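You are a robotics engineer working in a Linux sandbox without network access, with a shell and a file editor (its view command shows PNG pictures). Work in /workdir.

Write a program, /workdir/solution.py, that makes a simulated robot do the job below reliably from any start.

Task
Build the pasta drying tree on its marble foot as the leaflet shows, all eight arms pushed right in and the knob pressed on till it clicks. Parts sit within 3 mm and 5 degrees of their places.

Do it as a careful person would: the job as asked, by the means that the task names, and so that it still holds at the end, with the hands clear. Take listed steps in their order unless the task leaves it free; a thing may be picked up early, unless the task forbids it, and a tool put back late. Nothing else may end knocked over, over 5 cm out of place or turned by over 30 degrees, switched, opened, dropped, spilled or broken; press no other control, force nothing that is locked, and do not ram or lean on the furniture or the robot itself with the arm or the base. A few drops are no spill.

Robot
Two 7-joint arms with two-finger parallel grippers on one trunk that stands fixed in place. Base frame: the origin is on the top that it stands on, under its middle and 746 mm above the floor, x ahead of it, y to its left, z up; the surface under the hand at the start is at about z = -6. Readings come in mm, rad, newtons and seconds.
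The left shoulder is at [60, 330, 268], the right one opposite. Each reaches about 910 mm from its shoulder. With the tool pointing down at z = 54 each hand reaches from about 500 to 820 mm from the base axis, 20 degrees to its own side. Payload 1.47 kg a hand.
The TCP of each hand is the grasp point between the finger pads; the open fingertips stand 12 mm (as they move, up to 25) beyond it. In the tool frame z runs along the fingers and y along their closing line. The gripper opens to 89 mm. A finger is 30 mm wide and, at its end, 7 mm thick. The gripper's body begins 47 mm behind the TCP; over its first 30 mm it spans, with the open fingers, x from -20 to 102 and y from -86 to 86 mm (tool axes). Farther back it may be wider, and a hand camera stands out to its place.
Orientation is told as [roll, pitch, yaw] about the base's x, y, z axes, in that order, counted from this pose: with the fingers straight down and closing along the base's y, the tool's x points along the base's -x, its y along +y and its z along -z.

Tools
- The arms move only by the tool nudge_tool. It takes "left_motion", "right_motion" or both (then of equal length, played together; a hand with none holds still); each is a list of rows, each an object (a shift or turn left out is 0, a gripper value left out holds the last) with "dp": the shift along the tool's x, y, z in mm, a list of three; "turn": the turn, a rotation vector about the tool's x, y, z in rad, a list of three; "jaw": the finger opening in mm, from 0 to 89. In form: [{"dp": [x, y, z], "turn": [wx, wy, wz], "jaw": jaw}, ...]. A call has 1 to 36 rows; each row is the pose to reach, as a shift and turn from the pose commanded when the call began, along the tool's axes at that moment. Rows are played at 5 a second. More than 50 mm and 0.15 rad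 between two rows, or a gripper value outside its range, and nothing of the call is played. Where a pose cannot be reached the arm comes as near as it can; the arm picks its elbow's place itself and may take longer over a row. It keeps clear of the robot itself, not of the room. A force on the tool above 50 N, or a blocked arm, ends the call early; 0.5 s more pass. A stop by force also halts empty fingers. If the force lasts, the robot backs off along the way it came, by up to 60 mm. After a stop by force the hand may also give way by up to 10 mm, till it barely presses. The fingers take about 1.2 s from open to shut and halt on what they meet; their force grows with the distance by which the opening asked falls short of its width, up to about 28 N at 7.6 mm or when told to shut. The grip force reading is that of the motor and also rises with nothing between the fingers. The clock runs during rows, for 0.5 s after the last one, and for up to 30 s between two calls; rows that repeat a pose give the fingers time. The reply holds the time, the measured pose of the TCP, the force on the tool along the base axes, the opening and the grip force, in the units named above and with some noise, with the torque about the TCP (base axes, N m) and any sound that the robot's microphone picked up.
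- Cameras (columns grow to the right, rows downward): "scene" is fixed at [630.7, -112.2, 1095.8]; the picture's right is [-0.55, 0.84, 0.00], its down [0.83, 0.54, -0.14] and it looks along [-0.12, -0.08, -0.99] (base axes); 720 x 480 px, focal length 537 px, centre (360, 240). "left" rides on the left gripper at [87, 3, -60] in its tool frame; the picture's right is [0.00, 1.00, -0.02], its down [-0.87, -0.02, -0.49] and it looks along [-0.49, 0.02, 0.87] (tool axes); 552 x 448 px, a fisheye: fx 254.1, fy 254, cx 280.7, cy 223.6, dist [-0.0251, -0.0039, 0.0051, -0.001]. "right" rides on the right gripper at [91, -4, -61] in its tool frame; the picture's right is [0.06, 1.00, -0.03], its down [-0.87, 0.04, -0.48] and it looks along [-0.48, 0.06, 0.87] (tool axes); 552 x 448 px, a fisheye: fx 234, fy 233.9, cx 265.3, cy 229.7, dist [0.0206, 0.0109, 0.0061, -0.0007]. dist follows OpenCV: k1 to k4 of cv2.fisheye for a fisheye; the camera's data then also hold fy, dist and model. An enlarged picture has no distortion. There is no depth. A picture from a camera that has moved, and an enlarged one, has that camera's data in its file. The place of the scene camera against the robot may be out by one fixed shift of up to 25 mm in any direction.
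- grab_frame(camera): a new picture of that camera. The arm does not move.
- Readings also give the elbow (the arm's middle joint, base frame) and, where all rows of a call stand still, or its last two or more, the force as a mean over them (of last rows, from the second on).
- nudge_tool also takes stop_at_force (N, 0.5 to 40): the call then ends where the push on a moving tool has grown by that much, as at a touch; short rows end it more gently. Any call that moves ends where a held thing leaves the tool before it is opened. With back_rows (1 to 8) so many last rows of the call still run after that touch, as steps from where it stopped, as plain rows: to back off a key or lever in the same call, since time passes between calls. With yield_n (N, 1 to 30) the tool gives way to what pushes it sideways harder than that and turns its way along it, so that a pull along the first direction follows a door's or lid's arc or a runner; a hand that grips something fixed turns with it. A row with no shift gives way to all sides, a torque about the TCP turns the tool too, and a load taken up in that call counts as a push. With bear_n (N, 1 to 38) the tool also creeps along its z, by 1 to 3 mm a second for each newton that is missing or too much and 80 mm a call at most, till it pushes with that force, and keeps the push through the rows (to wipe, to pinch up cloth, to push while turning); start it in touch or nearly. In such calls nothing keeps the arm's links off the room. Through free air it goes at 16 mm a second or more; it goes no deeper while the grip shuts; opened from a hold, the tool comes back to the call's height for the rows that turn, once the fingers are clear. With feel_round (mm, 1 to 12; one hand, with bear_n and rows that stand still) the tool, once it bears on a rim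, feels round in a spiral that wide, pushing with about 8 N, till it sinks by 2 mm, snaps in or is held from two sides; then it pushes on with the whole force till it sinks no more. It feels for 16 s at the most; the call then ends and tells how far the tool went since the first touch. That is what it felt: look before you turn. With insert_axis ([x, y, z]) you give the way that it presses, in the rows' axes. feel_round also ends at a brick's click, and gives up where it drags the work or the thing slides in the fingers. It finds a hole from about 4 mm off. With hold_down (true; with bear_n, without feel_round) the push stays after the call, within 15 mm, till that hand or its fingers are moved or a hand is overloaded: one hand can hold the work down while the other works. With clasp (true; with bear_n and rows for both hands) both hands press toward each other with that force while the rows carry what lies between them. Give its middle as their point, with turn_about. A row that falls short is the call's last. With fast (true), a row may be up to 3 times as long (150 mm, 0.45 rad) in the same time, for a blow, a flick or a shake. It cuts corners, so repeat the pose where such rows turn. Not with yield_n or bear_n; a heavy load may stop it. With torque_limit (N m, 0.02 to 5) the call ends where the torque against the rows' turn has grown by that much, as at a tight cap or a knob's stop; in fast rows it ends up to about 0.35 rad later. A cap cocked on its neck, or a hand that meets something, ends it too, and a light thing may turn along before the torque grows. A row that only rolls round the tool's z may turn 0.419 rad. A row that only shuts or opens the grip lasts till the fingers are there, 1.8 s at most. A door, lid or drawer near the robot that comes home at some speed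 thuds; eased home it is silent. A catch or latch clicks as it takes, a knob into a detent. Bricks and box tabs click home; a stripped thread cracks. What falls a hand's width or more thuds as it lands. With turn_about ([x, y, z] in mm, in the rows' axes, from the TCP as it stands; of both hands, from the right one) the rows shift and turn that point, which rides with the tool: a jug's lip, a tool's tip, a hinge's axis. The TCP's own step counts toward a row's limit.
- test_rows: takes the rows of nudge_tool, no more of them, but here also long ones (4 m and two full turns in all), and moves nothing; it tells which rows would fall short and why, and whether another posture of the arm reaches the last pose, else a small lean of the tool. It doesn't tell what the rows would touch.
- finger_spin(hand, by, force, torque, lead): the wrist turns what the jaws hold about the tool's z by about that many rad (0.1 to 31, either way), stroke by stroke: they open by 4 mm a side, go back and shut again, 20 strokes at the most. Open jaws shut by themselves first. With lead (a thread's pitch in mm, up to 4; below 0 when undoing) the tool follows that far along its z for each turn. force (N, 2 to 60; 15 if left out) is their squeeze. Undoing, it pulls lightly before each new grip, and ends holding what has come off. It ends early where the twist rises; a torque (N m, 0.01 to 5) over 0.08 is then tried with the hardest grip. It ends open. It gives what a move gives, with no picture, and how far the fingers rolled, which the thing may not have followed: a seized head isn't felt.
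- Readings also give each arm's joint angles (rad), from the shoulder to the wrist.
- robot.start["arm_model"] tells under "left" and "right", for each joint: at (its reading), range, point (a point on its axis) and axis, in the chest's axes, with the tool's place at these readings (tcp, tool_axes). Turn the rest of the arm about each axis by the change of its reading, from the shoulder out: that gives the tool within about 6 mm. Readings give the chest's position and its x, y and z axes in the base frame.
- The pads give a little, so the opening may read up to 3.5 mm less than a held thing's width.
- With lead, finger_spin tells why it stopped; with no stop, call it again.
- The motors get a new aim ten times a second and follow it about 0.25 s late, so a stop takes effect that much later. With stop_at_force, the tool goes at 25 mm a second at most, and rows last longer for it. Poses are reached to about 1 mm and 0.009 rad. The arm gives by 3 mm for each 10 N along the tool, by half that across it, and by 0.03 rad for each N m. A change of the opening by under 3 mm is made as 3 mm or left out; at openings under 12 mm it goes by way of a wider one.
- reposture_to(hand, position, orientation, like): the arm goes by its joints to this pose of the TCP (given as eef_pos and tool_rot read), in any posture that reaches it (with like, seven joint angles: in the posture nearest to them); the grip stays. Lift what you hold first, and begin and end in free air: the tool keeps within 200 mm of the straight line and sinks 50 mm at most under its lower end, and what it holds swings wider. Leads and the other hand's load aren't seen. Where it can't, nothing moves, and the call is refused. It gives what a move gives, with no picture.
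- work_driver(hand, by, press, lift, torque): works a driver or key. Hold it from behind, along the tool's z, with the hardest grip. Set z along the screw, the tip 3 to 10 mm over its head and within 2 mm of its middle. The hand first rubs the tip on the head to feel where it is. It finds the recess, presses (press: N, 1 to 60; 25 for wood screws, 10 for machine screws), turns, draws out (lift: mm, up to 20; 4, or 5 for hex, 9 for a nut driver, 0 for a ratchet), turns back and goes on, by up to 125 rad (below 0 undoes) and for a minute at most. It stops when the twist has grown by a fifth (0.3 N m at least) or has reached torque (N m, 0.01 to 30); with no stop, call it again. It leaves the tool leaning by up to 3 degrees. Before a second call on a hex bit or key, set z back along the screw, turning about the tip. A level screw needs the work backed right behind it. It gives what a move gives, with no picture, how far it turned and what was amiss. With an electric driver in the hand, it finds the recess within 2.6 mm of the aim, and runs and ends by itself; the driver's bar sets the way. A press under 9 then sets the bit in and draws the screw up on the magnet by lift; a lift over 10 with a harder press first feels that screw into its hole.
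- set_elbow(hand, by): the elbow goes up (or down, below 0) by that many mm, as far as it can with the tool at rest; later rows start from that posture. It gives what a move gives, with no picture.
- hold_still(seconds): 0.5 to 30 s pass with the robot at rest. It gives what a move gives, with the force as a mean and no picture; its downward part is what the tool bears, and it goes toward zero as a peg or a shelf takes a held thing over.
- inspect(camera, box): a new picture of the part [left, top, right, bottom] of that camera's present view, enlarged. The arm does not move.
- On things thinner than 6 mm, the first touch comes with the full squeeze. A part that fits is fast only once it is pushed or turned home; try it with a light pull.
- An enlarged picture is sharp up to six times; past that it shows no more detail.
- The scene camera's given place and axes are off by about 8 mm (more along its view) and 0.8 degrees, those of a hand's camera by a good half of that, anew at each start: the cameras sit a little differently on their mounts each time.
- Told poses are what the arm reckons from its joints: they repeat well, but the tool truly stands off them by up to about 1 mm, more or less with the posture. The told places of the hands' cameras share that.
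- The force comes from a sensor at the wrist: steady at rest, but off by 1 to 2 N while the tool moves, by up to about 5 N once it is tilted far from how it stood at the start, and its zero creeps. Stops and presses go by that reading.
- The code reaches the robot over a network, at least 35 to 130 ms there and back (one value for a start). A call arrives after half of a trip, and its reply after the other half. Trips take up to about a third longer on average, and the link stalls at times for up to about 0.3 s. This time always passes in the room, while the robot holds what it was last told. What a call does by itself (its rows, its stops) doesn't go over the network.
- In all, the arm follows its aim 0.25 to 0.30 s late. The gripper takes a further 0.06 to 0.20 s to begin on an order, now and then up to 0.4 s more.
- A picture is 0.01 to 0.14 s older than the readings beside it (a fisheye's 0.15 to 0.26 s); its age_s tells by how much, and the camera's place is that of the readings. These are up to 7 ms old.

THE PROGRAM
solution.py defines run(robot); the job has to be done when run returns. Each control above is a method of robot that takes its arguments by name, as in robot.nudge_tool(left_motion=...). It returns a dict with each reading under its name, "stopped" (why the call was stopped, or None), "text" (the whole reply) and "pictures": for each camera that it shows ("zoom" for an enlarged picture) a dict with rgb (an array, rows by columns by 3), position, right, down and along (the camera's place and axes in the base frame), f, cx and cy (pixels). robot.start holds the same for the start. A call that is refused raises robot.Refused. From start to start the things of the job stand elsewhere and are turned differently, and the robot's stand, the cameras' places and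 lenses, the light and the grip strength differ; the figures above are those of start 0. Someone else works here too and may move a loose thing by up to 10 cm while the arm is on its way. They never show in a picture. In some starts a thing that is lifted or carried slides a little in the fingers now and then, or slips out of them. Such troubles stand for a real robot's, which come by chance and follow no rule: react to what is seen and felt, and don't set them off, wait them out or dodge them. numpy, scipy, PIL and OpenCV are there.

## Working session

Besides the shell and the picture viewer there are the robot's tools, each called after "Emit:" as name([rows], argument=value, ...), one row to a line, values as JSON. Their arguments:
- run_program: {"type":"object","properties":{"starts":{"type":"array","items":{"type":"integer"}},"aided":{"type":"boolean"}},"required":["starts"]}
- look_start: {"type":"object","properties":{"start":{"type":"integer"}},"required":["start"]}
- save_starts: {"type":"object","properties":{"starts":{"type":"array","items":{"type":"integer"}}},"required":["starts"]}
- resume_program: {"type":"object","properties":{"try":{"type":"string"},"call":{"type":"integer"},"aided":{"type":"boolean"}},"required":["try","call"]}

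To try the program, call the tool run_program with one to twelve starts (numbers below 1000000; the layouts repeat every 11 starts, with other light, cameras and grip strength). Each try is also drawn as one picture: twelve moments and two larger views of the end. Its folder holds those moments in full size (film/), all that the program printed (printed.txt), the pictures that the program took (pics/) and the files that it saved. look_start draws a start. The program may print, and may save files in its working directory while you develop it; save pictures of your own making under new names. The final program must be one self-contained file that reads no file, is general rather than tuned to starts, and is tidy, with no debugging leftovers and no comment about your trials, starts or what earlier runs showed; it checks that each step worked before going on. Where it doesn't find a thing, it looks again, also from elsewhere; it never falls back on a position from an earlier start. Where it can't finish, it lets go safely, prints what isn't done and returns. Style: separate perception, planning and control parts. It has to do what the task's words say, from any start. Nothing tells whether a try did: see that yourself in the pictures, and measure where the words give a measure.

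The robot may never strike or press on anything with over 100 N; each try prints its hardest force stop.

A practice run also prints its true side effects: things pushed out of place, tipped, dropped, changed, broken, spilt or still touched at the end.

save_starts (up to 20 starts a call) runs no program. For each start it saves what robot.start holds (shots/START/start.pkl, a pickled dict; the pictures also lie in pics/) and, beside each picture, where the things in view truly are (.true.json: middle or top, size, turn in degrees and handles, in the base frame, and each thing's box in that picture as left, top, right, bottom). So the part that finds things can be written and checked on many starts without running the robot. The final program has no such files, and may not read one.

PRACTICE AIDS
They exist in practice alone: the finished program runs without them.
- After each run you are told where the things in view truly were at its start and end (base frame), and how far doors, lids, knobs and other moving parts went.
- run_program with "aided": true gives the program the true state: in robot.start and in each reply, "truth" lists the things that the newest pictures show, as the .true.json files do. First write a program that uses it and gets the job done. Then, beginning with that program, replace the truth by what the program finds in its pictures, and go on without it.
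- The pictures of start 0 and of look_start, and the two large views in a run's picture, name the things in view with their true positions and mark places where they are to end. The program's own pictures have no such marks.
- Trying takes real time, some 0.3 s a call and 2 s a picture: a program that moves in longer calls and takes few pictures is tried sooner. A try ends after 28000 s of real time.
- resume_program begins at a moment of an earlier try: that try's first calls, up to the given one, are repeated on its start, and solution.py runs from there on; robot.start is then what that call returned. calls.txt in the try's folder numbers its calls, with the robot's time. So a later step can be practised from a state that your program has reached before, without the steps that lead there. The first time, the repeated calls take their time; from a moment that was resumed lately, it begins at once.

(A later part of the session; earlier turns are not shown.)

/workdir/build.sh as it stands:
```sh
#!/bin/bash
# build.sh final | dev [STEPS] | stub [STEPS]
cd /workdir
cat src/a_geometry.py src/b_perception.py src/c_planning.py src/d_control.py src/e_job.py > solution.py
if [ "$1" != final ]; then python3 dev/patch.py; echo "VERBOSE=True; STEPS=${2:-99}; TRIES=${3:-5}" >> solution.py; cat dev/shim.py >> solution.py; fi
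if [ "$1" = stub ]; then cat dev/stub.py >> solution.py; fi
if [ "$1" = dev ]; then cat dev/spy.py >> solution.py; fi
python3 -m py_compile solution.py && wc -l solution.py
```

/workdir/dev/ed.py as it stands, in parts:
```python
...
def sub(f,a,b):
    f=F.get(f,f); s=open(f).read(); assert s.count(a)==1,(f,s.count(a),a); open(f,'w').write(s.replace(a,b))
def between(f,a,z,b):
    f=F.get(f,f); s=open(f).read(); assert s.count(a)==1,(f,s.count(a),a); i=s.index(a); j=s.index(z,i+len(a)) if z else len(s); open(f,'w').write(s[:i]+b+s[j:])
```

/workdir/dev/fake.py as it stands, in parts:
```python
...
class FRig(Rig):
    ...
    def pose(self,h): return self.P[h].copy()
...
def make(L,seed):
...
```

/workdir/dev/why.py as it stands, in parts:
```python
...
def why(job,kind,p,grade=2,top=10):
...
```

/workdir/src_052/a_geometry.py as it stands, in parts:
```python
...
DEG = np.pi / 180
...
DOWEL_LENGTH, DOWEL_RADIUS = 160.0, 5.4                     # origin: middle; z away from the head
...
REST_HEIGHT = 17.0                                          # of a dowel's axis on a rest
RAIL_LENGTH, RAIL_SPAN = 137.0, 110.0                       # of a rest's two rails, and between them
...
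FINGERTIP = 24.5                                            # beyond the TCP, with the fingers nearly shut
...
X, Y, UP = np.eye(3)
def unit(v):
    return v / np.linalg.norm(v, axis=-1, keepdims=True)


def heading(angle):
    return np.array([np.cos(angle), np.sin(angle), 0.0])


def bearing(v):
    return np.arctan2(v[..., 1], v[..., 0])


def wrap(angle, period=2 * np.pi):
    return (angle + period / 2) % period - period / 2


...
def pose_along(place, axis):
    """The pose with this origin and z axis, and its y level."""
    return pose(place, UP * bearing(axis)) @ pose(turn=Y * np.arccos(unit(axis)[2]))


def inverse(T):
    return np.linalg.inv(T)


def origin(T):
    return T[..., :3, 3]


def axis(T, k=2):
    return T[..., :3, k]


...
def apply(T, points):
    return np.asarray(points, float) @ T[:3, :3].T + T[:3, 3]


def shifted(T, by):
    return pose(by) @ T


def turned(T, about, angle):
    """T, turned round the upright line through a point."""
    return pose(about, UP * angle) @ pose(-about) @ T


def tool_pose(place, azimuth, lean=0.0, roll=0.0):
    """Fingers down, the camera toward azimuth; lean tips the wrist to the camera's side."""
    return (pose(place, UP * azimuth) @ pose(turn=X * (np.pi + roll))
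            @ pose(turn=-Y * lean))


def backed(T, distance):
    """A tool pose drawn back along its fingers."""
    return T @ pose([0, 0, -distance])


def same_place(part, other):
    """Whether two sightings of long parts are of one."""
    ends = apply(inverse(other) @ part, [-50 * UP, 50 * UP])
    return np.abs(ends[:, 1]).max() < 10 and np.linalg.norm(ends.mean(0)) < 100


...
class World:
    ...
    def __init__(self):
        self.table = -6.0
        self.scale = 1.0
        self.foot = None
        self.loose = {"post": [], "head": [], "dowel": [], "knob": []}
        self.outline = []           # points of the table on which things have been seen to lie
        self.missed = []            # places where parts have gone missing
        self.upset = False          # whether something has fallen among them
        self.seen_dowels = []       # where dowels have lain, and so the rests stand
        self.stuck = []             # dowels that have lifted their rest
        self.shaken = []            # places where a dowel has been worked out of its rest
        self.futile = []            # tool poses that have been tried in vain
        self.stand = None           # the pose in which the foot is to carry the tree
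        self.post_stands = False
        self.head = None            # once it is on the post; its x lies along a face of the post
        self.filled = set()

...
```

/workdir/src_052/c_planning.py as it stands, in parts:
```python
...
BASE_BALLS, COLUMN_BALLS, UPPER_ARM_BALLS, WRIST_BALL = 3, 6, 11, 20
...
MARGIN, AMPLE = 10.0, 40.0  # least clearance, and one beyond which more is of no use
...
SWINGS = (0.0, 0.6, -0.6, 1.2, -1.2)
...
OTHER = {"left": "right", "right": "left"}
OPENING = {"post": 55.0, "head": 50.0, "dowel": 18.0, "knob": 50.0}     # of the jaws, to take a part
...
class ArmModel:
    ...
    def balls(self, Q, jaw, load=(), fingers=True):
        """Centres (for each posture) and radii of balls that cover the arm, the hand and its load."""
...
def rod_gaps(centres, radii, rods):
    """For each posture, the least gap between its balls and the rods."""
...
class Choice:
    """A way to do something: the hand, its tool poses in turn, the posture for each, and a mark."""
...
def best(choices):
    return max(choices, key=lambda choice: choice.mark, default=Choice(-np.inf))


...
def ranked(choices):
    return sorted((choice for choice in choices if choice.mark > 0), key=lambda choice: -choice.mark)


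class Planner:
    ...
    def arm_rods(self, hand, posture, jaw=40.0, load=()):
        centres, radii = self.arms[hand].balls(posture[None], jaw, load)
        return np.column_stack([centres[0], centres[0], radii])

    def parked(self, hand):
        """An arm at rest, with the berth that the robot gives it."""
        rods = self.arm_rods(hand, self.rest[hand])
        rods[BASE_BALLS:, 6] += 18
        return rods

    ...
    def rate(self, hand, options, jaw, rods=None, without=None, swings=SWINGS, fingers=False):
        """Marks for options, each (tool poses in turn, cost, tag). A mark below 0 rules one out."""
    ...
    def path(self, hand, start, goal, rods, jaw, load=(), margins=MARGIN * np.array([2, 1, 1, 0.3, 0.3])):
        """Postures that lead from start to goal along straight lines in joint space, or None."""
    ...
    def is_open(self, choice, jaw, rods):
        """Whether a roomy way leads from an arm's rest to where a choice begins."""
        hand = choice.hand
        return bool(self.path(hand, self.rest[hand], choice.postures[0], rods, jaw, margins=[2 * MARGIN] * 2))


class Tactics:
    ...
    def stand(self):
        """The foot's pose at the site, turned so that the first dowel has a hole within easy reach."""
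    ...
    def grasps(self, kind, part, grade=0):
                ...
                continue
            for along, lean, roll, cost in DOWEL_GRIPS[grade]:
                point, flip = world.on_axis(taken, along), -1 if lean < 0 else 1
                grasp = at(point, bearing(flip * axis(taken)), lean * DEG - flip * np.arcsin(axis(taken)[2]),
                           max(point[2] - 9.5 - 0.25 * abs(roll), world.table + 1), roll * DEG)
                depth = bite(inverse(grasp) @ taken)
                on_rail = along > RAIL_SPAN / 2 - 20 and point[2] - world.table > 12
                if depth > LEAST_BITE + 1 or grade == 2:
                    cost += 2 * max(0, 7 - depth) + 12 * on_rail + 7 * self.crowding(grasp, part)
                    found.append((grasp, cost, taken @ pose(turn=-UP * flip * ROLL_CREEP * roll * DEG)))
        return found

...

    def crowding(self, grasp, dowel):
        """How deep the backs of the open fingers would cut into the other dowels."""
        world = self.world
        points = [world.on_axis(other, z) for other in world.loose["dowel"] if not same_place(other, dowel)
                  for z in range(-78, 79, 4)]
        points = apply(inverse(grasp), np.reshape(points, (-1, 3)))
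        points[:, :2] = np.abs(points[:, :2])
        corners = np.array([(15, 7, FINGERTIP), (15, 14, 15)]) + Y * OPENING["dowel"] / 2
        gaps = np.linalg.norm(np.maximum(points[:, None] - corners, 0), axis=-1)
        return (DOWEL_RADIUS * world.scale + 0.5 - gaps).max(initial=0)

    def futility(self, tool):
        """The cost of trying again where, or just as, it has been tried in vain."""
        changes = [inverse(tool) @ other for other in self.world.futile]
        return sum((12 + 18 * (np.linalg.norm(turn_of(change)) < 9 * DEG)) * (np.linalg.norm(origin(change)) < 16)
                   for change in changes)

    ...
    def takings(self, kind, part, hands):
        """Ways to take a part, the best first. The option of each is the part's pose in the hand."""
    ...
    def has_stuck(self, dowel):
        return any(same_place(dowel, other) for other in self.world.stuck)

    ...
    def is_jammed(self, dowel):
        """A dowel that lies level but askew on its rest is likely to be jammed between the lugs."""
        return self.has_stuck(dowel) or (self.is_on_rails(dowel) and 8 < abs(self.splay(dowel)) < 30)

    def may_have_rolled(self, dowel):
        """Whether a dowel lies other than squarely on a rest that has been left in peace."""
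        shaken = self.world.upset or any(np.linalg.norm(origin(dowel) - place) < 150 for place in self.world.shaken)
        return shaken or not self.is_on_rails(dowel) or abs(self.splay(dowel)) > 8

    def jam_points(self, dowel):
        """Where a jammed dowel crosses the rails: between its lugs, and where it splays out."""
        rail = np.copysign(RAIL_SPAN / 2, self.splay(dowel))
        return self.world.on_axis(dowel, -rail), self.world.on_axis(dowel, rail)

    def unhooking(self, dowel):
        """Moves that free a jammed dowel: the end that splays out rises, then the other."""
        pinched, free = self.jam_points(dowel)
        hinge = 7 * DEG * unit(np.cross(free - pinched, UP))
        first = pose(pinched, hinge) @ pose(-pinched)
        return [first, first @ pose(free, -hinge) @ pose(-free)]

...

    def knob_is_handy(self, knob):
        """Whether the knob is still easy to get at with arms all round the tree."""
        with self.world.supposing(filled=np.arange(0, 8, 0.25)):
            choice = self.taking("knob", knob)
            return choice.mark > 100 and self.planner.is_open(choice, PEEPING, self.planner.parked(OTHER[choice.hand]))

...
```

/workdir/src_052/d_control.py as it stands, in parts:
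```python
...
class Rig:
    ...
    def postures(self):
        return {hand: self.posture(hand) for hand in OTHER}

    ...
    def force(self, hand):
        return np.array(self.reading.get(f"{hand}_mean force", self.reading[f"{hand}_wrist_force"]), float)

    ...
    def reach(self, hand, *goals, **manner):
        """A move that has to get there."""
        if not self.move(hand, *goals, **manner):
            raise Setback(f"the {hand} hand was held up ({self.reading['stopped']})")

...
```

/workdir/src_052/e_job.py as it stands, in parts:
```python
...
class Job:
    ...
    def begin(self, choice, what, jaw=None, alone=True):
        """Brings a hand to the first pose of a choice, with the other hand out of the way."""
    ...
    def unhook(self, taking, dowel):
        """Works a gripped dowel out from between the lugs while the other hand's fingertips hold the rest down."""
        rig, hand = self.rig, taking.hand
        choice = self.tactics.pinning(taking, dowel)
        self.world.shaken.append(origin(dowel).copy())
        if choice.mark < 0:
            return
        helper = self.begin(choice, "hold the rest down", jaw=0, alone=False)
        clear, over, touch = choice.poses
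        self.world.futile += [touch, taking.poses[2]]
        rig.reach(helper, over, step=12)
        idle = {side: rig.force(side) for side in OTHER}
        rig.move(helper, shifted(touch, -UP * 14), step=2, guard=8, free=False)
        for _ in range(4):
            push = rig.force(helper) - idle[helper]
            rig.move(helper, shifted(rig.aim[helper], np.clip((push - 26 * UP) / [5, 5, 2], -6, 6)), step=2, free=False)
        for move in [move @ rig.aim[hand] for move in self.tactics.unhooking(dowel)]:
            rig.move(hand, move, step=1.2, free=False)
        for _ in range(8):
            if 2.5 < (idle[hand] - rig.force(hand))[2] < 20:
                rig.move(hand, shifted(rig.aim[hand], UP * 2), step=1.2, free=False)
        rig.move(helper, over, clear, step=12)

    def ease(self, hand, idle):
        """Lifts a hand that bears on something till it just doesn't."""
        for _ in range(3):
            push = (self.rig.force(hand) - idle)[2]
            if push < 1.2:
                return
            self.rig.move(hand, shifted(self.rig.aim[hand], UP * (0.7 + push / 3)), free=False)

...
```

```bash
cd /workdir && python3 - <<'E'
import sys; sys.path.insert(0,'dev'); from ed import *
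sub('a','''        self.shaken = []            # places where a dowel has been worked out of its rest
''','')
sub('c','''        shaken = self.world.upset or any(np.linalg.norm(origin(dowel) - place) < 150 for place in self.world.shaken)
        return shaken or not''','''        shaken = any(np.linalg.norm(origin(dowel) - origin(other)) < 150 for other in self.world.stuck)
        return shaken or self.world.upset or not''')
sub('c','12 * on_rail + 7 * self.crowding(grasp, part)','30 * on_rail + 7 * self.crowding(grasp, OPENING[kind], part)')
between('c','    def crowding(self','    def futility(','''    def crowding(self, tool, jaw, dowel):
        """How deep the backs of the fingers would cut into the other dowels."""
        world = self.world
        line = np.outer(range(-78, 79, 4), UP) * world.scale
        points = [apply(other, line) for other in world.loose["dowel"] if not same_place(other, dowel)]
        points = apply(inverse(tool), np.reshape(points, (-1, 3)))
        points[:, :2] = np.abs(points[:, :2])
        corners = np.array([(15, 7, FINGERTIP), (15, 14, 15)]) + Y * jaw / 2
        gaps = np.linalg.norm(np.maximum(points[:, None] - corners, 0), axis=-1)
        return (DOWEL_RADIUS * world.scale + 0.5 - gaps).max(initial=0)

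''')
between('c','    def unhooking(self','    def knob_is_handy(','''    def rest_of(self, dowel):
        """A pose on top of a dowel's rest, midway between its rails, with z along its mates."""
        world, mates = self.world, np.array(self.mates(dowel) or [dowel])
        skew = np.median(wrap(bearing(axis(mates)) - bearing(axis(dowel)), np.pi))
        top = world.table + (REST_HEIGHT - DOWEL_RADIUS) * world.scale
        rest = pose_along([*origin(dowel)[:2], top], heading(bearing(axis(dowel)) + skew))
        return rest @ pose(UP * np.median(apply(inverse(rest), origin(mates))[:, 2]))

    def unhooking(self, dowel):
        """Moves that free a jammed dowel: the end that splays out rises and swings in, then the other rises."""
        pinched, free = self.jam_points(dowel)
        hinge = 7 * DEG * unit(np.cross(free - pinched, UP))
        raised = pose(pinched, hinge) @ pose(-pinched)
        swung = turned(raised, pinched, 0.7 * wrap(bearing(axis(self.rest_of(dowel))) - bearing(axis(dowel))))
        return [raised, swung, swung @ pose(free, -hinge) @ pose(-free)]

    def leverage(self, dowel, grip, pin):
        """The moment with which a grip can prise up a jammed dowel before its rest tips, for each newton that
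        pins the rest down."""
        pinched, free = self.jam_points(dowel)
        (_, _, lifted), (_, aside, pinned) = apply(inverse(pose_along(pinched, free - pinched)), [grip, pin])
        endwise = (RAIL_SPAN + 6 - pinned) / max(RAIL_SPAN + 6 - lifted, 1)
        return min(pinned, lifted * endwise, lifted * (1 - abs(aside) / RAIL_LENGTH))

    def pins(self, dowel):
        """Points on the rails of a dowel's rest, between its dowels, each with a tool pose that sets the shut
        fingertips on it and a cost."""
        rest, found = self.rest_of(dowel), []
        slots = np.sort([origin(inverse(rest) @ other)[1] for other in [dowel] + self.mates(dowel)])
        points = [apply(rest, [0, gap, side * self.world.scale * RAIL_SPAN / 2])
                  for gap in (slots[1:] + slots[:-1]) / 2 for side in (-1, 1)]
        for point, quarter, lean, roll in itertools.product(points, range(4), (-45, -25, 0, 15), range(-32, 33, 16)):
            tool = tool_pose(point, bearing(axis(rest)) + quarter * np.pi / 2, lean * DEG, roll * DEG)
            tool = tool @ pose([*np.clip(4 * tool[2, :2], -1, 1) * [13, 5], -FINGERTIP])
            crowding = self.crowding(tool, 0, dowel)
            if crowding < 1.5:
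                found.append((point, tool, (abs(lean) + abs(roll)) / 15 + 15 * crowding + self.futility(tool)))
        return found

    def pinning(self, taking, dowel, pins):
        """The way for the other hand to hold down a dowel's rest by one of its rails."""
        grip = apply(taking.poses[2], UP * (FINGERTIP - 6))
        options = [([backed(shifted(tool, UP * 70), 90), shifted(tool, UP * 25), tool],
                    cost + 1.5 * max(0, 20 - self.leverage(dowel, grip, point)), None) for point, tool, cost in pins]
        rods = np.vstack([self.planner.arm_rods(taking.hand, posture, 18) for posture in taking.postures[1:]])
        choices = ranked(self.planner.rate(OTHER[taking.hand], options, 0, rods, swings=SWINGS[:3]))
        return next((choice for choice in choices[:2] if self.planner.is_open(choice, 0, rods)), Choice(-np.inf))

    def with_pinning(self, takings, dowel):
        """Ways to take a jammed dowel, marked down where the other hand can't well hold the rest."""
        choices, pins, unpinned = [], self.pins(dowel), -np.inf if self.has_stuck(dowel) else 60
        for taking in takings[:30]:
            if taking.mark > best(choices).mark + 5:
                mark = min(taking.mark, max(self.pinning(taking, dowel, pins).mark, unpinned))
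                choices.append(replace(taking, mark=mark))
        return ranked(choices)

''')
between('e','''        choice = self.tactics.pinning(taking, dowel)''','''    def ease(self''','''        choice = self.tactics.pinning(taking, dowel, self.tactics.pins(dowel))
        if choice.mark < 0:
            return
        helper = self.begin(choice, "hold the rest down", jaw=0, alone=False)
        clear, over, touch = choice.poses
        self.world.futile += [touch, taking.poses[2]]
        rig.reach(helper, over, step=12)
        idle = rig.force(helper)
        rig.move(helper, shifted(touch, -UP * 9), step=2, guard=8, free=False)
        for _ in range(3):
            push = rig.force(helper) - idle
            rig.move(helper, shifted(rig.aim[helper], np.clip((push - 26 * UP) / [5, 5, 2], -6, 6)), step=2, free=False)
        for move in [move @ rig.aim[hand] for move in self.tactics.unhooking(dowel)]:
            rig.move(hand, move, step=1.2, free=False)
        rig.move(helper, over, clear, step=12)

''')
E
cat dev/ed.py; grep -n "pinning\|pin" dev/fake.py | cut -c1-220; sed -n 1,200p dev/fake.py | wc -l; cat dev/why.py | head -30
```

```text
F=dict(a='/workdir/src/a_geometry.py',b='/workdir/src/b_perception.py',c='/workdir/src/c_planning.py',d='/workdir/src/d_control.py',e='/workdir/src/e_job.py')
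def sub(f,a,b):
    f=F.get(f,f); s=open(f).read(); assert s.count(a)==1,(f,s.count(a),a); open(f,'w').write(s.replace(a,b))
def between(f,a,z,b):
    f=F.get(f,f); s=open(f).read(); assert s.count(a)==1,(f,s.count(a),a); i=s.index(a); j=s.index(z,i+len(a)) if z else len(s); open(f,'w').write(s[:i]+b+s[j:])
51:        c=self.tactics.pinning(t,d); T=c.poses[2] if c.mark>0 else np.eye(4); print('Setback: pin %s %.0f/%.0f d%.0f %d %d'%(t.hand[0],t.mark,c.mark,np.linalg.norm((apply(T,UP*24)-origin(d))[:2]),np.degrees(np.arcsin(
82
import sys
_s=open('/workdir/dev/fake.py').read(); _s=_s[:_s.index("    return job\n")+15]; exec(_s)
def scene(L,filled=7):
    job=make(L,1); w=job.world; T=job.tactics
    w.stand=T.stand(); w.foot=w.stand; w.post_stands=True; w.loose['post']=[]
    w.head=w.foot@pose(UP*140*w.scale); w.loose['head']=[]; w.filled=set(range(filled)); return job
def why(job,kind,p,grade=2,top=10):
    w,T,pl=job.world,job.tactics,job.planner; S=Sight.__new__(Sight); S.world=w
    w.loose[kind]=[p]; w.outline=w.outline+[k[:2] for k in S.bounds(kind,p,-5)]; out=[]
    for g,c,t in T.grasps(kind,p,grade):
        P=np.array(T.approach(kind,g))
        for h in OTHER:
            arm=job.arms[h]; rods=np.vstack([pl.obstacles(kind),pl.parked(OTHER[h])]); res=[]
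            for sw in SWINGS:
                Q,ok=arm.solve(P[:1],sw); G=[]; oks=[ok[0]]; notes=[]
                for k in range(3):
                    if k: Q,ok=arm.follow(P[k:k+1],Q); oks.append(ok[0])
                    jaw=OPENING[kind] if k else PEEPING
                    G.append(np.r_[pl.gaps(h,Q,rods,jaw,fingers=False)[0],130*arm.freedom(Q)])
                    C,R=arm.balls(Q,jaw,(),False); o=np.linalg.norm(C[0,WRIST_BALL:,None]-C[0,None,:UPPER_ARM_BALLS],axis=-1)-R[WRIST_BALL:,None]-R[:UPPER_ARM_BALLS]
                    i,j=np.unravel_index(o.argmin(),o.shape); notes.append((int(i)+WRIST_BALL-len(ARM_BALLS),int(j)))
                G=np.array(G)
                if all(oks): res.append((G.min(),h,sw,int(apply(inverse(t)@g,UP*18)[2]),int(np.degrees(np.arcsin(-g[2,0]))),int(bearing(axis(g,0))/DEG),np.clip(G.min(0),-99,99).astype(int).tolist(),G.argmin(0).tolist(),notes[G[:,0].argmin()]))
            out+=sorted(res,reverse=True)[:1]
    for o in sorted(out,reverse=True)[:top]: print(*o[1:])
```

```bash
cd /workdir && sed -i 's/c=self.tactics.pinning(t,d);/c=self.tactics.pinning(t,d,self.tactics.pins(d));/' dev/fake.py && ./build.sh final && cat > dev/pins.py <<'E'
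exec(open('/workdir/dev/why.py').read())
import time
for L in map(int,sys.argv[1].split(',')):
  for seed in range(int(sys.argv[2])):
    job=make(L,seed); w=job.world; T=job.tactics
    w.stand=T.stand(); w.foot=w.stand; w.post_stands=True; w.loose['post']=[]
    w.head=w.foot@pose(UP*140*w.scale); w.loose['head']=[]
    for d in [d for d in w.loose['dowel'] if T.is_jammed(d)]:
        out=[]; t0=time.time()
        for k in range(4):
            t=T.taking('dowel',d)
            if t.mark<0: out.append('none'); break
            c=T.pinning(t,d,T.pins(d)); A,B=T.jam_points(d); F=inverse(pose_along(A,B-A))
            if c.mark<0: out.append('nopin'); w.stuck.append(d.copy()); continue
            P=c.poses[2]; G=t.poses[2]; an=lambda P:'%d/%d'%(round(np.degrees(np.arcsin(-P[2,0]))),round(np.degrees(np.arcsin(P[2,1]))))
            out.append('%s %.0f/%.0f g%.0f %s pin%s %s c%.1f lev%.0f'%(t.hand[0],t.mark,c.mark,apply(F@G,UP*18)[2],an(G),apply(F@P,UP*24)[[2,1]].round().astype(int).tolist(),an(P),T.crowding(P,0,d),T.leverage(d,apply(G,UP*18),apply(P,UP*24))))
            w.futile+=[P,G]; w.stuck.append(d.copy())
        print('L',L,'s%.2f'%w.scale,'t%.0f'%(time.time()-t0),len(T.pins(d)),' | '.join(out),flush=True)
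E
export OMP_NUM_THREADS=1 OPENBLAS_NUM_THREADS=1; (python3 dev/pins.py 1,9 3 > /tmp/a.txt 2>&1 & python3 dev/pins.py 10 4 > /tmp/b.txt 2>&1; wait); cat /tmp/a.txt /tmp/b.txt
```

```text
2399 solution.py
Still running in the background as job /tmp/bash_jobs.1000/7c5eab9f520b (pid 13816).
```

```bash
cat /tmp/a.txt /tmp/b.txt; top -bn1 | head -12 | tail -6; grep -n "def make" -A22 /workdir/dev/fake.py | cut -c1-200
```

```text
L 1 s0.96 t471 371 l 114/112 g67 19/-18 pin[92, 113] 0/16 c0.0 lev12 | l 113/113 g34 27/0 pin[94, 33] 13/-32 c0.0 lev9 | r 109/109 g82 7/-10 pin[89, 76] -45/0 c0.0 lev37 | r 106/112 g39 20/10 pin[101, 32] 0/32 c0.0 lev8
L 10 s0.96 t553 356 l 114/114 g23 7/10 pin[96, 111] 0/-16 c0.0 lev4 | r 92/92 g82 12/26 pin[3, 26] -43/16 c0.0 lev3 | r 70/70 g67 19/18 pin[-3, 70] -43/16 c0.0 lev-3 | l 91/112 g23 7/10 pin[101, 72] 0/16 c0.0 lev4
  PID USER      PR  NI    VIRT    RES    SHR S  %CPU  %MEM     TIME+ COMMAND
13826 agent     20   0  450704 135540  53864 R 100.0   3.3   9:18.98 python3.13
13825 agent     20   0  442816 128304  53508 R  99.1   3.1   9:17.47 python3.13
    1 root      10 -10   68176  15596  10140 S   0.0   0.4   3:09.91 process_a+
    2 root      20   0       0      0      0 S   0.0   0.0   0:00.01 kthreadd
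    3 root      20   0       0      0      0 S   0.0   0.0   0:00.00 pool_work+
53:def make(L,seed):
54-    global Rig
55-    st,w,_=setup(L); R=np.random.default_rng([L,seed])
56-    if L in LOGGED:
57-        lw=[e for e in pickle.load(open(f'/workdir/runs/{LOGGED[L]}/log.pkl','rb')) if e['f']=='state' and e['step']==3][0]['world']
58-        w.loose['dowel']=[pose_along([*origin(d)[:2],w.table+w.scale*(11.5 if abs(d[2,2])>.056 else 17)],unit(axis(d)*[1,1,0])+UP*(abs(d[2,2])>.056)*.11*np.sign(d[2,2])) for d in lw['loose']['dowel
59-    if seed:
60-        k=R.uniform(.93,1.06)/w.scale; w.scale*=k; t=R.uniform(-12,0); J=0 if seed<100 else 1
61-        G=pose([300,0,0]+J*R.normal(0,20,3)*[1,1,0],UP*J*R.normal(0,.08))@pose([-300,0,0])
62-        for p in [w.foot]+sum(w.loose.values(),[]): p[2,3]=t+(p[2,3]-w.table)*k; p[:2,3]+=R.normal(0,1,2); p[:]=G@p
63-        if J:
64-            for p in [w.foot]+w.loose['post']: p[:]=turned(p,origin(p),R.uniform(0,6.3))
65-        w.table=t
66-    S=Sight.__new__(Sight); S.world=w
67-    w.outline=[c[:2] for k,ps in [('foot',[w.foot]),*w.loose.items()] for p in ps for c in S.bounds(k,p,-5)]; w.seen_dowels=[d.copy() for d in w.loose['dowel']]
68-    keep=Rig; Rig=type('X',(),dict(__new__=lambda c,r:FRig(r),pose=keep.pose)); job=FJob(type('R',(),dict(start=st))); Rig=keep
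69-    vars(job.world).update(vars(w)); job.rig.job=job; job.sight.fit_loose=lambda k,g,v:g.copy(); job.sight.crooked_arms=lambda v:set()
70-    return job
71-if __name__=='__main__':
72-  for seed in eval(sys.argv[1]):
73-    for L in map(int,sys.argv[2:]):
74-        job=make(L,seed); t0=time.time(); out=[]; _p=print
75-        print=lambda *a: out.append(name+':'+str(a[0])[9:50]) if 'Setback' in str(a[0]) else None
```

```bash
cd /workdir && kill -- -$(cat /tmp/bash_jobs.1000/7c5eab9f520b/pid); python3 - <<'E'
import sys; sys.path.insert(0,'dev'); from ed import *
between('c','    def pins(self','    def with_pinning(','''    def pins(self, dowel):
        """Ways to set shut fingertips on a rail of a dowel's rest, between its dowels. The option of each is the
        point that they touch."""
        rest, options = self.rest_of(dowel), []
        slots = np.sort([origin(inverse(rest) @ other)[1] for other in [dowel] + self.mates(dowel)])
        points = [apply(rest, [0, gap, side * self.world.scale * RAIL_SPAN / 2])
                  for gap in (slots[1:] + slots[:-1]) / 2 for side in (-1, 1)]
        for point, quarter, lean, roll in itertools.product(points, range(4), (-45, -25, 0, 15), range(-32, 33, 16)):
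            tool = tool_pose(point, bearing(axis(rest)) + quarter * np.pi / 2, lean * DEG, roll * DEG)
            tool = tool @ pose([*np.clip(4 * tool[2, :2], -1, 1) * [13, 5], -FINGERTIP])
            crowding = self.crowding(tool, 0, dowel)
            if crowding < 1.5:
                cost = (abs(lean) + abs(roll)) / 15 + 15 * crowding + self.futility(tool)
                options.append(([backed(shifted(tool, UP * 70), 90), shifted(tool, UP * 25), tool], cost, point))
        columns = {hand: self.planner.parked(OTHER[hand])[:COLUMN_BALLS] for hand in OTHER}
        return ranked(choice for hand, swing in itertools.product(OTHER, SWINGS[:3])
                      for choice in self.planner.rate(hand, options, 0, columns[hand], swings=[swing]))

    def pinning(self, taking, dowel, pins):
        """The best of the pins by which the other hand can hold down the rest while a dowel is taken from it."""
        planner, helper = self.planner, OTHER[taking.hand]
        grip = apply(taking.poses[2], UP * (FINGERTIP - 6))
        rods = np.vstack([planner.arm_rods(taking.hand, posture, 18) for posture in taking.postures[1:]])
        pins = [pin for pin in pins if pin.hand == helper]
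        for k in (2, 1, 0):
            postures = np.reshape([pin.postures[k] for pin in pins], (-1, 7))
            rooms = rod_gaps(*planner.arms[helper].balls(postures, 0, fingers=False), rods)
            pins = [replace(pin, mark=pin.mark - max(0, 2 * MARGIN - room) / 2)
                    for pin, room in zip(pins, rooms) if room >= MARGIN]
        pins = ranked(replace(pin, mark=pin.mark - 3 * max(0, 13 - self.leverage(dowel, grip, pin.option)))
                      for pin in pins)
        return next((pin for pin in pins[:2] if planner.is_open(pin, 0, rods)), Choice(-np.inf))

''')
E
./build.sh final; export OMP_NUM_THREADS=1 OPENBLAS_NUM_THREADS=1; (timeout 500 python3 dev/pins.py 1,9 3 > /tmp/a.txt 2>&1 & timeout 500 python3 dev/pins.py 10 4 > /tmp/b.txt 2>&1; wait); cat /tmp/a.txt /tmp/b.txt
```

```text
2408 solution.py
L 1 s0.96 t252 915 l 131/132 g45 27/0 pin[87, 78] 13/-32 c0.0 lev19 | l 127/127 g82 20/0 pin[92, 113] 0/16 c0.0 lev14 | r 120/124 g67 19/-18 pin[89, 76] -45/0 c0.0 lev30 | l 114/114 g39 20/-10 pin[94, 33] 13/-32 c0.0 lev11
L 1 s0.97 t205 917 l 128/128 g83 20/0 pin[107, 115] -24/16 c0.0 lev13 | l 124/124 g46 27/0 pin[98, 85] -43/-16 c0.0 lev12 | r 114/114 g68 19/-18 pin[106, 119] -25/0 c0.0 lev9 | l 110/110 g39 20/-10 pin[97, 33] 13/-32 c0.0 lev10
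L 10 s0.96 t430 574 l 111/111 g23 7/10 pin[95, 116] 0/0 c0.0 lev4 | r 102/102 g82 13/10 pin[3, 26] -43/16 c0.0 lev3 | r 84/84 g82 12/26 pin[0, 28] -25/0 c0.2 lev0 | l 91/111 g23 7/10 pin[101, 76] 0/0 c0.0 lev4
```

```bash
cd /workdir && ls && wc -l src/*.py && sed -n 1,330p src/c_planning.py
```

```text
__pycache__
build.sh
dev
fake.sh
inj.sh
pics
rep.sh
runs
sheet.py
shots
solution.py
src
src_036
src_037
src_041
src_051
src_052
src_bak1
start0
tools_truth.py
   188 src/a_geometry.py
   475 src/b_perception.py
   855 src/c_planning.py
   125 src/d_control.py
   765 src/e_job.py
  2408 total

# ======================================================================================
# Planning
# ======================================================================================

# Balls that cover the right arm as it points straight up: link, x and y from its base axis, z, radius.
# The left arm is its mirror image.
ARM_BALLS = np.array([
    (0, 0, 0, 5, 60), (0, 0, 0, 55, 52), (0, 0, 0, 105, 52), (1, 0, 0, 160, 40), (1, 0, -14, 215, 44),
    (1, 0, -26, 268, 54), (2, 0, 70, 268, 62), (2, 0, 80, 335, 44), (2, 0, 50, 385, 46),
    (2, 0, 10, 425, 48), (2, 0, 0, 470, 48), (3, 15, 0, 515, 48), (3, 52, 0, 561, 50),
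    (4, 52, -72, 561, 48), (4, 20, -68, 610, 42), (4, -10, -38, 660, 44), (4, -25, -5, 705, 44),
    (5, -25, 0, 750, 44), (5, -25, 30, 795, 42), (5, -25, 68, 845, 32), (5, -25, 58, 903, 44),
    (6, -25, 0, 903, 48), (6, -65, 0, 908, 42), (6, -101, 0, 908, 44), (6, -101, 0, 950, 42),
    (7, -101, 0, 995, 42)], float)
BASE_BALLS, COLUMN_BALLS, UPPER_ARM_BALLS, WRIST_BALL = 3, 6, 11, 20
# The robot's camera mast, as rods: one end, the other end, radius.
MAST = np.array([(-4, 0, 112, -46, 0, 256, 12), (-46, 0, 256, -89, 0, 447, 16), (-89, 0, 447, -90, 0, 700, 24),
                 (-80, 0, 740, -80, 0, 800, 70), (0, 0, 0, 0, 0, 55, 44), (-100, 12, 106, 63, 12, 106, 5),
                 (-100, -12, 106, 63, -12, 106, 5)], float)
CLUTTER = 28.0              # height of the things that lie about on the table
HEADROOM = 290.0            # above this, things that stand beside the work are out of the way
MARGIN, AMPLE = 10.0, 40.0  # least clearance, and one beyond which more is of no use
EASY = 118.0                # a mark that is good enough where both hands work side by side
ALIKE = 0.35                # postures that differ by less need no planned way between them
SWINGS = (0.0, 0.6, -0.6, 1.2, -1.2)
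# For each joint: the middle and half the width of its comfortable range, and the cost of a radian beyond.
COMFORT = np.array([(0, 0.4, 0, 0, 0, 0, 0), (1.4, 1.2, 0, 0, 0, 0, 0), (12, 15, 6, 0, 0, 0, 1)])
OTHER = {"left": "right", "right": "left"}
OPENING = {"post": 55.0, "head": 50.0, "dowel": 18.0, "knob": 50.0}     # of the jaws, to take a part
LEAST_BITE = 2.2            # of the fingertips beyond a dowel's axis
ROLL_STEP, MOST_ROLL = 6 * DEG, 33 * DEG        # of a hand round the axis of a dowel in its hole
ROLL_CREEP = 0.15           # share of a grip's roll by which the shutting fingers roll the dowel against it
TURN_LAG = 5 * DEG          # by which the tree lags behind the hand that turns it
LOW_LEANS = (-50 * DEG, 22 * DEG)       # how far a hand can lean with its fingertips at the table
PEEPING = 56.0              # opening of the jaws, to see a part between them
# Grips come in three grades: usual, unusual, and for cramped places.
# On a dowel: how far out from its middle, lean (below 0: the camera is on the side of its tip) and roll
# in degrees, cost.
DOWEL_GRIPS = [
    [(18, 20, 0, 0), (30, 20, 0, 4), (18, 27, 0, 5), (6, 27, 0, 8), (45, 5, 0, 5)],
    [(along, lean, roll, cost + 0.9 * abs(roll)) for roll in (0, 10, -10, 18, -18, 26, -26)
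     for along, lean, cost in ((14, 20, 3), (30, 13, 7), (31, 7, 9), (55, 0, 10), (68, 10, 8), (30, -35, 20),
                               (68, -16, 16))],
    [(along, lean, 0, 15) for along in (53, 20) for lean in (22, -22, -30, -36, -41, -47)]]
LEANS = {"post": [[45], [55, 35], []], "head": [[0], [10, -10, 18, -18]], "knob": [[0], [20, -20, 35, -35, -50]]}
SPINS = {"head": [[0], [25, -25, 45, -45], []], "knob": [[0], [25, -25, 55, -55, 90], []]}  # on a part that has tipped


class ArmModel:
    """Kinematics and shape of one arm. Postures come in rows of seven joint angles."""

    def __init__(self, start, hand, camera):
        model = start["arm_model"][hand]
        chest = np.eye(4)
        chest[:3, :3], chest[:3, 3] = np.array(start["chest axes"]).T, start["chest position"]
        self.at = np.array(model["at"], float)
        self.low, self.high = np.array(model["range"], float).T
        self.points = apply(chest, model["point"])
        self.axes = unit(np.array(model["axis"], float)) @ chest[:3, :3].T
        self.twists = np.zeros((7, 4, 4))
        for twist, point, direction in zip(self.twists, self.points, self.axes):
            twist[:3, :3] = np.cross(np.eye(3), direction)
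            twist[:3, 3] = np.cross(point, direction)
        self.tool_at = chest @ pose(model["tcp"], Rotation.from_matrix(np.array(model["tool_axes"]).T).as_rotvec())
        self.base = self.points[0] * [1, 1, 0]
        self.sense = np.sign(self.axes[0, 2])
        self.camera = camera
        upright = self.links(np.zeros((1, 7)))[0]
        self.tool_upright = upright[7] @ self.tool_at
        self.ball_links = ARM_BALLS[:, 0].astype(int)
        places = self.base + ARM_BALLS[:, 1:4] * [1, self.sense, 1]
        self.ball_places = np.array([np.r_[apply(inverse(upright[link]), place), 1]
                                     for link, place in zip(self.ball_links, places)])

    def links(self, Q):
        change = (Q - self.at)[:, :, None, None]
        steps = np.eye(4) + np.sin(change) * self.twists + (1 - np.cos(change)) * (self.twists @ self.twists)
        frames = [np.broadcast_to(np.eye(4), (len(Q), 4, 4))]
        for k in range(7):
            frames.append(frames[-1] @ steps[:, k])
        return np.stack(frames, 1)

    def tool(self, Q):
        return self.links(Q)[:, 7] @ self.tool_at

    def follow(self, goals, Q, keep_swing=False, rounds=14):
        """The postures in which the arm ends if it goes to the goals by the least joint motion,
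        and whether it gets there."""
        Q = np.array(Q, float)
        for _ in range(rounds):
            links = self.links(Q)
            tool = links[:, 7] @ self.tool_at
            twist = np.cross(tool[:, :3, :3], goals[:, :3, :3], axis=1).sum(2) / 2
            error = np.hstack([(origin(goals) - origin(tool)) / 300, twist])
            if np.abs(error).max() < 1e-4:
                break
            axes = np.einsum("nkij,kj->nki", links[:, :7, :3, :3], self.axes)
            points = np.einsum("nkij,kj->nki", links[:, :7, :3, :3], self.points) + origin(links[:, :7])
            rates = np.concatenate([np.cross(axes, origin(tool)[:, None] - points) / 300, axes], 2)
            if keep_swing:
                rates[:, 2] = 0
            gram = rates.transpose(0, 2, 1) @ rates + 1e-3 * np.eye(6)
            step = (rates @ np.linalg.solve(gram, error[..., None]))[..., 0]
            Q += step / np.maximum(1, np.abs(step).max(1, keepdims=True) / 0.4)
        facing = np.einsum("nij,nij->n", tool[:, :3, :3], goals[:, :3, :3]) > 2.9
        return Q, facing & (np.abs(error).max(1) < 2e-3)

    def solve(self, goals, swing):
        """Elbow-up postures for the goals, with the upper arm rolled by swing."""
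        wrist = origin(goals) - 247 * axis(goals) - self.points[1]
        out = np.maximum(np.hypot(wrist[:, 0], wrist[:, 1]) - 76, 40)
        span = np.clip(np.hypot(out, wrist[:, 2]), 150, 635)
        upper, lower = 298.0, 351.0
        Q = np.zeros((len(goals), 7))
        Q[:, 1] = (np.arctan2(out, wrist[:, 2]) - 0.18
                   - np.arccos((upper ** 2 + span ** 2 - lower ** 2) / (2 * upper * span)))
        Q[:, 3] = 0.40 + np.arccos((span ** 2 - upper ** 2 - lower ** 2) / (2 * upper * lower))
        Q[:, 0], Q[:, 2] = self.sense * (bearing(wrist) - 0.8 * swing), self.sense * swing
        rest = (np.linalg.inv(self.links(Q)[:, 7] @ self.tool_at @ inverse(self.tool_upright))
                @ goals @ inverse(self.tool_upright))
        Q[:, 4] = self.sense * np.arctan2(rest[:, 1, 2], rest[:, 0, 2])
        Q[:, 5] = np.arccos(np.clip(rest[:, 2, 2], -1, 1))
        Q[:, 6] = self.sense * np.arctan2(rest[:, 2, 1], -rest[:, 2, 0])
        Q, reached = self.follow(goals, Q, keep_swing=True)
        Q[:, ::2] = wrap(Q[:, ::2])
        return Q, reached

    def freedom(self, Q):
        """How far the joints are from their stops, a stretched elbow and a straight wrist."""
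        stops = np.minimum(Q - self.low, self.high - Q).min(1)
        return np.minimum(stops, np.minimum(Q[:, 3] - 0.6, np.abs(Q[:, 5]) - 0.1))

    def balls(self, Q, jaw, load=(), fingers=True):
        """Centres (for each posture) and radii of balls that cover the arm, the hand and its load."""
        body = origin(self.camera) - 22 * axis(self.camera)
        hand = [(-37, 0, -92, 23), (-37, 0, -110, 23), (*body, 26), (62, 0, -112, 22)]
        for side in (-1, 1):
            hand += [(0, 22 * side, -74, 33), (0, 17 * side, -105, 36), (0, 13 * side, -135, 38),
                     (0, side * (39 + 0.37 * jaw), -42 - 0.28 * jaw, 16), (0, side * (jaw / 2 + 6), -25, 17)]
        if fingers:
            hand += [(0, side * (jaw / 2 + 4), z, 16) for side in (-1, 1) for z in (-5, 12)]
        hand = np.array(hand + list(load), float)
        links = self.links(Q)
        on_arm = np.einsum("nkij,kj->nki", links[:, self.ball_links, :3], self.ball_places)
        tool = links[:, 7] @ self.tool_at
        on_hand = np.einsum("nij,kj->nki", tool[:, :3, :3], hand[:, :3]) + origin(tool)[:, None]
        return np.concatenate([on_arm, on_hand], 1), np.r_[ARM_BALLS[:, 4], hand[:, 3]]


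def rod_gaps(centres, radii, rods):
    """For each posture, the least gap between its balls and the rods."""
    start, along = rods[:, :3], rods[:, 3:6] - rods[:, :3]
    points = centres.reshape(-1, 3)
    length = (along ** 2).sum(1) + 1e-9
    onto = points @ along.T - (start * along).sum(1)
    share = np.clip(onto / length, 0, 1)
    square = (points ** 2).sum(1)[:, None] - 2 * points @ start.T + (start ** 2).sum(1)
    gaps = np.sqrt(np.maximum(square - share * (2 * onto - share * length), 0)) - rods[:, 6]
    return (gaps.min(1).reshape(centres.shape[:2]) - radii).min(1)


def beyond_hull(corners, points):
    """How far points are outside the convex hull of some corners, seen from above."""
    faces = ConvexHull(corners).equations
    return (points[..., :2] @ faces[:, :2].T + faces[:, 2]).max(-1)


def apart(posture, other):
    """A distance between postures in which joints count by how far they move the arm."""
    return np.linalg.norm((posture - other) * [1, 1, 0.8, 0.8, 0.5, 0.5, 0.25], axis=-1)


def find_route(start, goal, vias, free):
    """Grows branches of free postures from both ends toward the vias till two can be joined, and cuts
    the corners off the route so found. Gives its postures after the start, or None."""
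    def line(a, b):
        return np.linspace(a, b, int(apart(a, b) / 0.018) + 3)

    def nearest(tree, posture):
        return tree[apart(np.array([branch[-1] for branch in tree]), posture).argmin()]

    def grown(branch, via):
        steps = line(branch[-1], via)
        return branch + [steps[max(0, np.logical_and.accumulate(free(steps)).sum() - 2)]]

    def pruned(route):
        far = next(k for k in range(len(route) - 1, 0, -1) if k == 1 or free(line(route[0], route[k])).all())
        return [route[far]] + (pruned(route[far:]) if far < len(route) - 1 else [])

    if free(line(start, goal)).all():
        return [goal]
    from_start, from_goal = [[start]], [[goal]]
    for via in vias[free(vias)]:
        for tree in (from_start, from_goal):
            tree.append(grown(nearest(tree, via), via))
            first, last = nearest(from_start, tree[-1][-1]), nearest(from_goal, tree[-1][-1])
            if free(line(first[-1], last[-1])).all():
                return pruned(first + last[::-1])
    return None


def load_balls(kind, held, scale):
    """Balls in the tool's frame that cover a part with the pose `held` in that frame."""
    shape = {"post": [(z, 20) for z in range(-75, 76, 25)], "dowel": [(z, 10) for z in range(-72, 73, 16)],
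             "head": [(15, 22), (40, 42)], "knob": [(14, 19)]}[kind]
    return [(*apply(held, UP * z * scale), radius * scale) for z, radius in shape]


def bite(held):
    """How far the fingertips reach beyond the axis of a dowel with this pose in the tool's frame."""
    slope = held[2, 2] / held[0, 2]
    return FINGERTIP - held[2, 3] + held[0, 3] * slope + 8 * abs(slope)


def roll_of(held):
    """How far a hand is rolled round a dowel with this pose in the tool's frame, when it holds it in its hole."""
    return wrap(np.arctan2(-held[1, 0], held[1, 1]), np.pi)


def setting_down(kind, held):
    """The hand's lean that sets a held part on the table as upright as can be; in degrees, the tilt at which
    the part then comes to rest, and how far it rocks to get there."""
    upright = np.arctan2(-held[0, 2], -held[2, 2])
    for still in STILL[kind]:
        wanted = upright - np.copysign(still * DEG, upright)
        lean = wanted if kind in LONG else np.clip(wanted, *LOW_LEANS)
        rocking = abs(lean - wanted) / DEG
        if rocking < (23 if kind == "knob" else 12):
            break
    return lean, still, rocking


@dataclass
class Choice:
    """A way to do something: the hand, its tool poses in turn, the posture for each, and a mark."""
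    mark: float
    hand: str = None
    poses: np.ndarray = None
    postures: np.ndarray = None
    option: object = None


def best(choices):
    return max(choices, key=lambda choice: choice.mark, default=Choice(-np.inf))


def handiest(choices, postures):
    """The best choice, given that it is a bother to move an arm far from its present posture."""
    return max(choices, key=lambda choice: choice.mark - 8 * apart(choice.postures[0], postures[choice.hand]))


def ranked(choices):
    return sorted((choice for choice in choices if choice.mark > 0), key=lambda choice: -choice.mark)


class Planner:
    """Chooses postures and paths that keep clear of the robot, the tree and the room."""

    def __init__(self, world, arms):
        self.world, self.arms = world, arms
        self.random = np.random.default_rng(0)
        self.rest = {}
        self.way_back = {hand: np.zeros((0, 7)) for hand in arms}
        self.balked = []            # hands and postures that they have failed to reach
        for hand, arm in arms.items():
            self.rest[hand] = arm.solve(tool_pose(arm.base + [370, 0.08 * arm.base[1], 370], 0)[None], 0.0)[0][0]

    def obstacles(self, without=None):
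        world, s = self.world, self.world.scale
        rods = list(MAST)
        if without != "head":
            rods += [(*world.on_axis(head, 30), *world.on_axis(head, 42), 42 * s) for head in world.loose["head"]]
        if world.post_stands and without != "tree":
            rods.append((*origin(world.foot), *world.on_axis(world.foot, 150), 19 * s))
        if world.head is not None and without != "tree":
            rods.append((*world.on_axis(world.head, 36), *world.on_axis(world.head, 42), 42 * s))
            for hole in world.filled:
                dowel = world.seat(hole)
                rods.append((*world.on_axis(dowel, -60), *world.on_axis(dowel, 78), 8 * s))
        return np.array(rods)

    def arm_rods(self, hand, posture, jaw=40.0, load=()):
        centres, radii = self.arms[hand].balls(posture[None], jaw, load)
        return np.column_stack([centres[0], centres[0], radii])

    def parked(self, hand):
        """An arm at rest, with the berth that the robot gives it."""
        rods = self.arm_rods(hand, self.rest[hand])
        rods[BASE_BALLS:, 6] += 18
        return rods

    def room_gaps(self, centres, radii):
        """Only the space over and just around the parts counts as free. It widens with height."""
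        bases = [(x, 0.92 * arm.base[1]) for arm in self.arms.values() for x in (0, 110)]
        parked = [(x, 0.92 * arm.base[1]) for arm in self.arms.values() for x in (-80, 430)]
        height = centres[..., 2] - self.world.table
        low = np.minimum(80 + 0.45 * height, 185) - beyond_hull(bases + self.world.outline, centres)
        high = np.minimum(185 - beyond_hull(bases + parked + self.world.outline, centres), height - HEADROOM + MARGIN)
        return (np.maximum(low, high) - radii).min(1)

    def gaps(self, hand, Q, rods, jaw, load=(), fingers=True):
        """For each posture, an arm's clearance from itself, the rods, the table and the room."""
        centres, radii = self.arms[hand].balls(Q, jaw, load, fingers)
        own = np.linalg.norm(centres[:, WRIST_BALL:, None] - centres[:, None, :UPPER_ARM_BALLS], axis=-1)
        own = (own - radii[WRIST_BALL:, None] - radii[:UPPER_ARM_BALLS]).min((1, 2))
        centres, radii = centres[:, COLUMN_BALLS:], radii[COLUMN_BALLS:]
        table = (centres[..., 2] - radii).min(1) - self.world.table - CLUTTER
        return np.column_stack([own, rod_gaps(centres, radii, rods), MARGIN + 15 * table,
                                MARGIN + 2 * (self.room_gaps(centres, radii) - MARGIN)])

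    def room(self, hand, posture, tools, rods, jaw):
        """The clearance that an arm has in each of some tool poses near its present posture."""
        arm = self.arms[hand]
        Q, reached = arm.follow(tools, np.tile(posture, (len(tools), 1)))
        return reached * np.minimum(self.gaps(hand, Q, rods, jaw).min(1), 130 * arm.freedom(Q))

    def rate(self, hand, options, jaw, rods=None, without=None, swings=SWINGS, fingers=False):
        """Marks for options, each (tool poses in turn, cost, tag). A mark below 0 rules one out."""
        arm = self.arms[hand]
        if not options:
            return []
        if rods is None:
            rods = self.parked(OTHER[hand])
        rods = np.vstack([self.obstacles(without), rods])
        poses = np.repeat(np.array([option[0] for option in options]), len(swings), 0)
        swing = np.tile(swings, len(options))
        postures = np.zeros(poses.shape[:2] + (7,))
        room = np.full(len(poses), AMPLE)
        alive = np.arange(len(poses))
```

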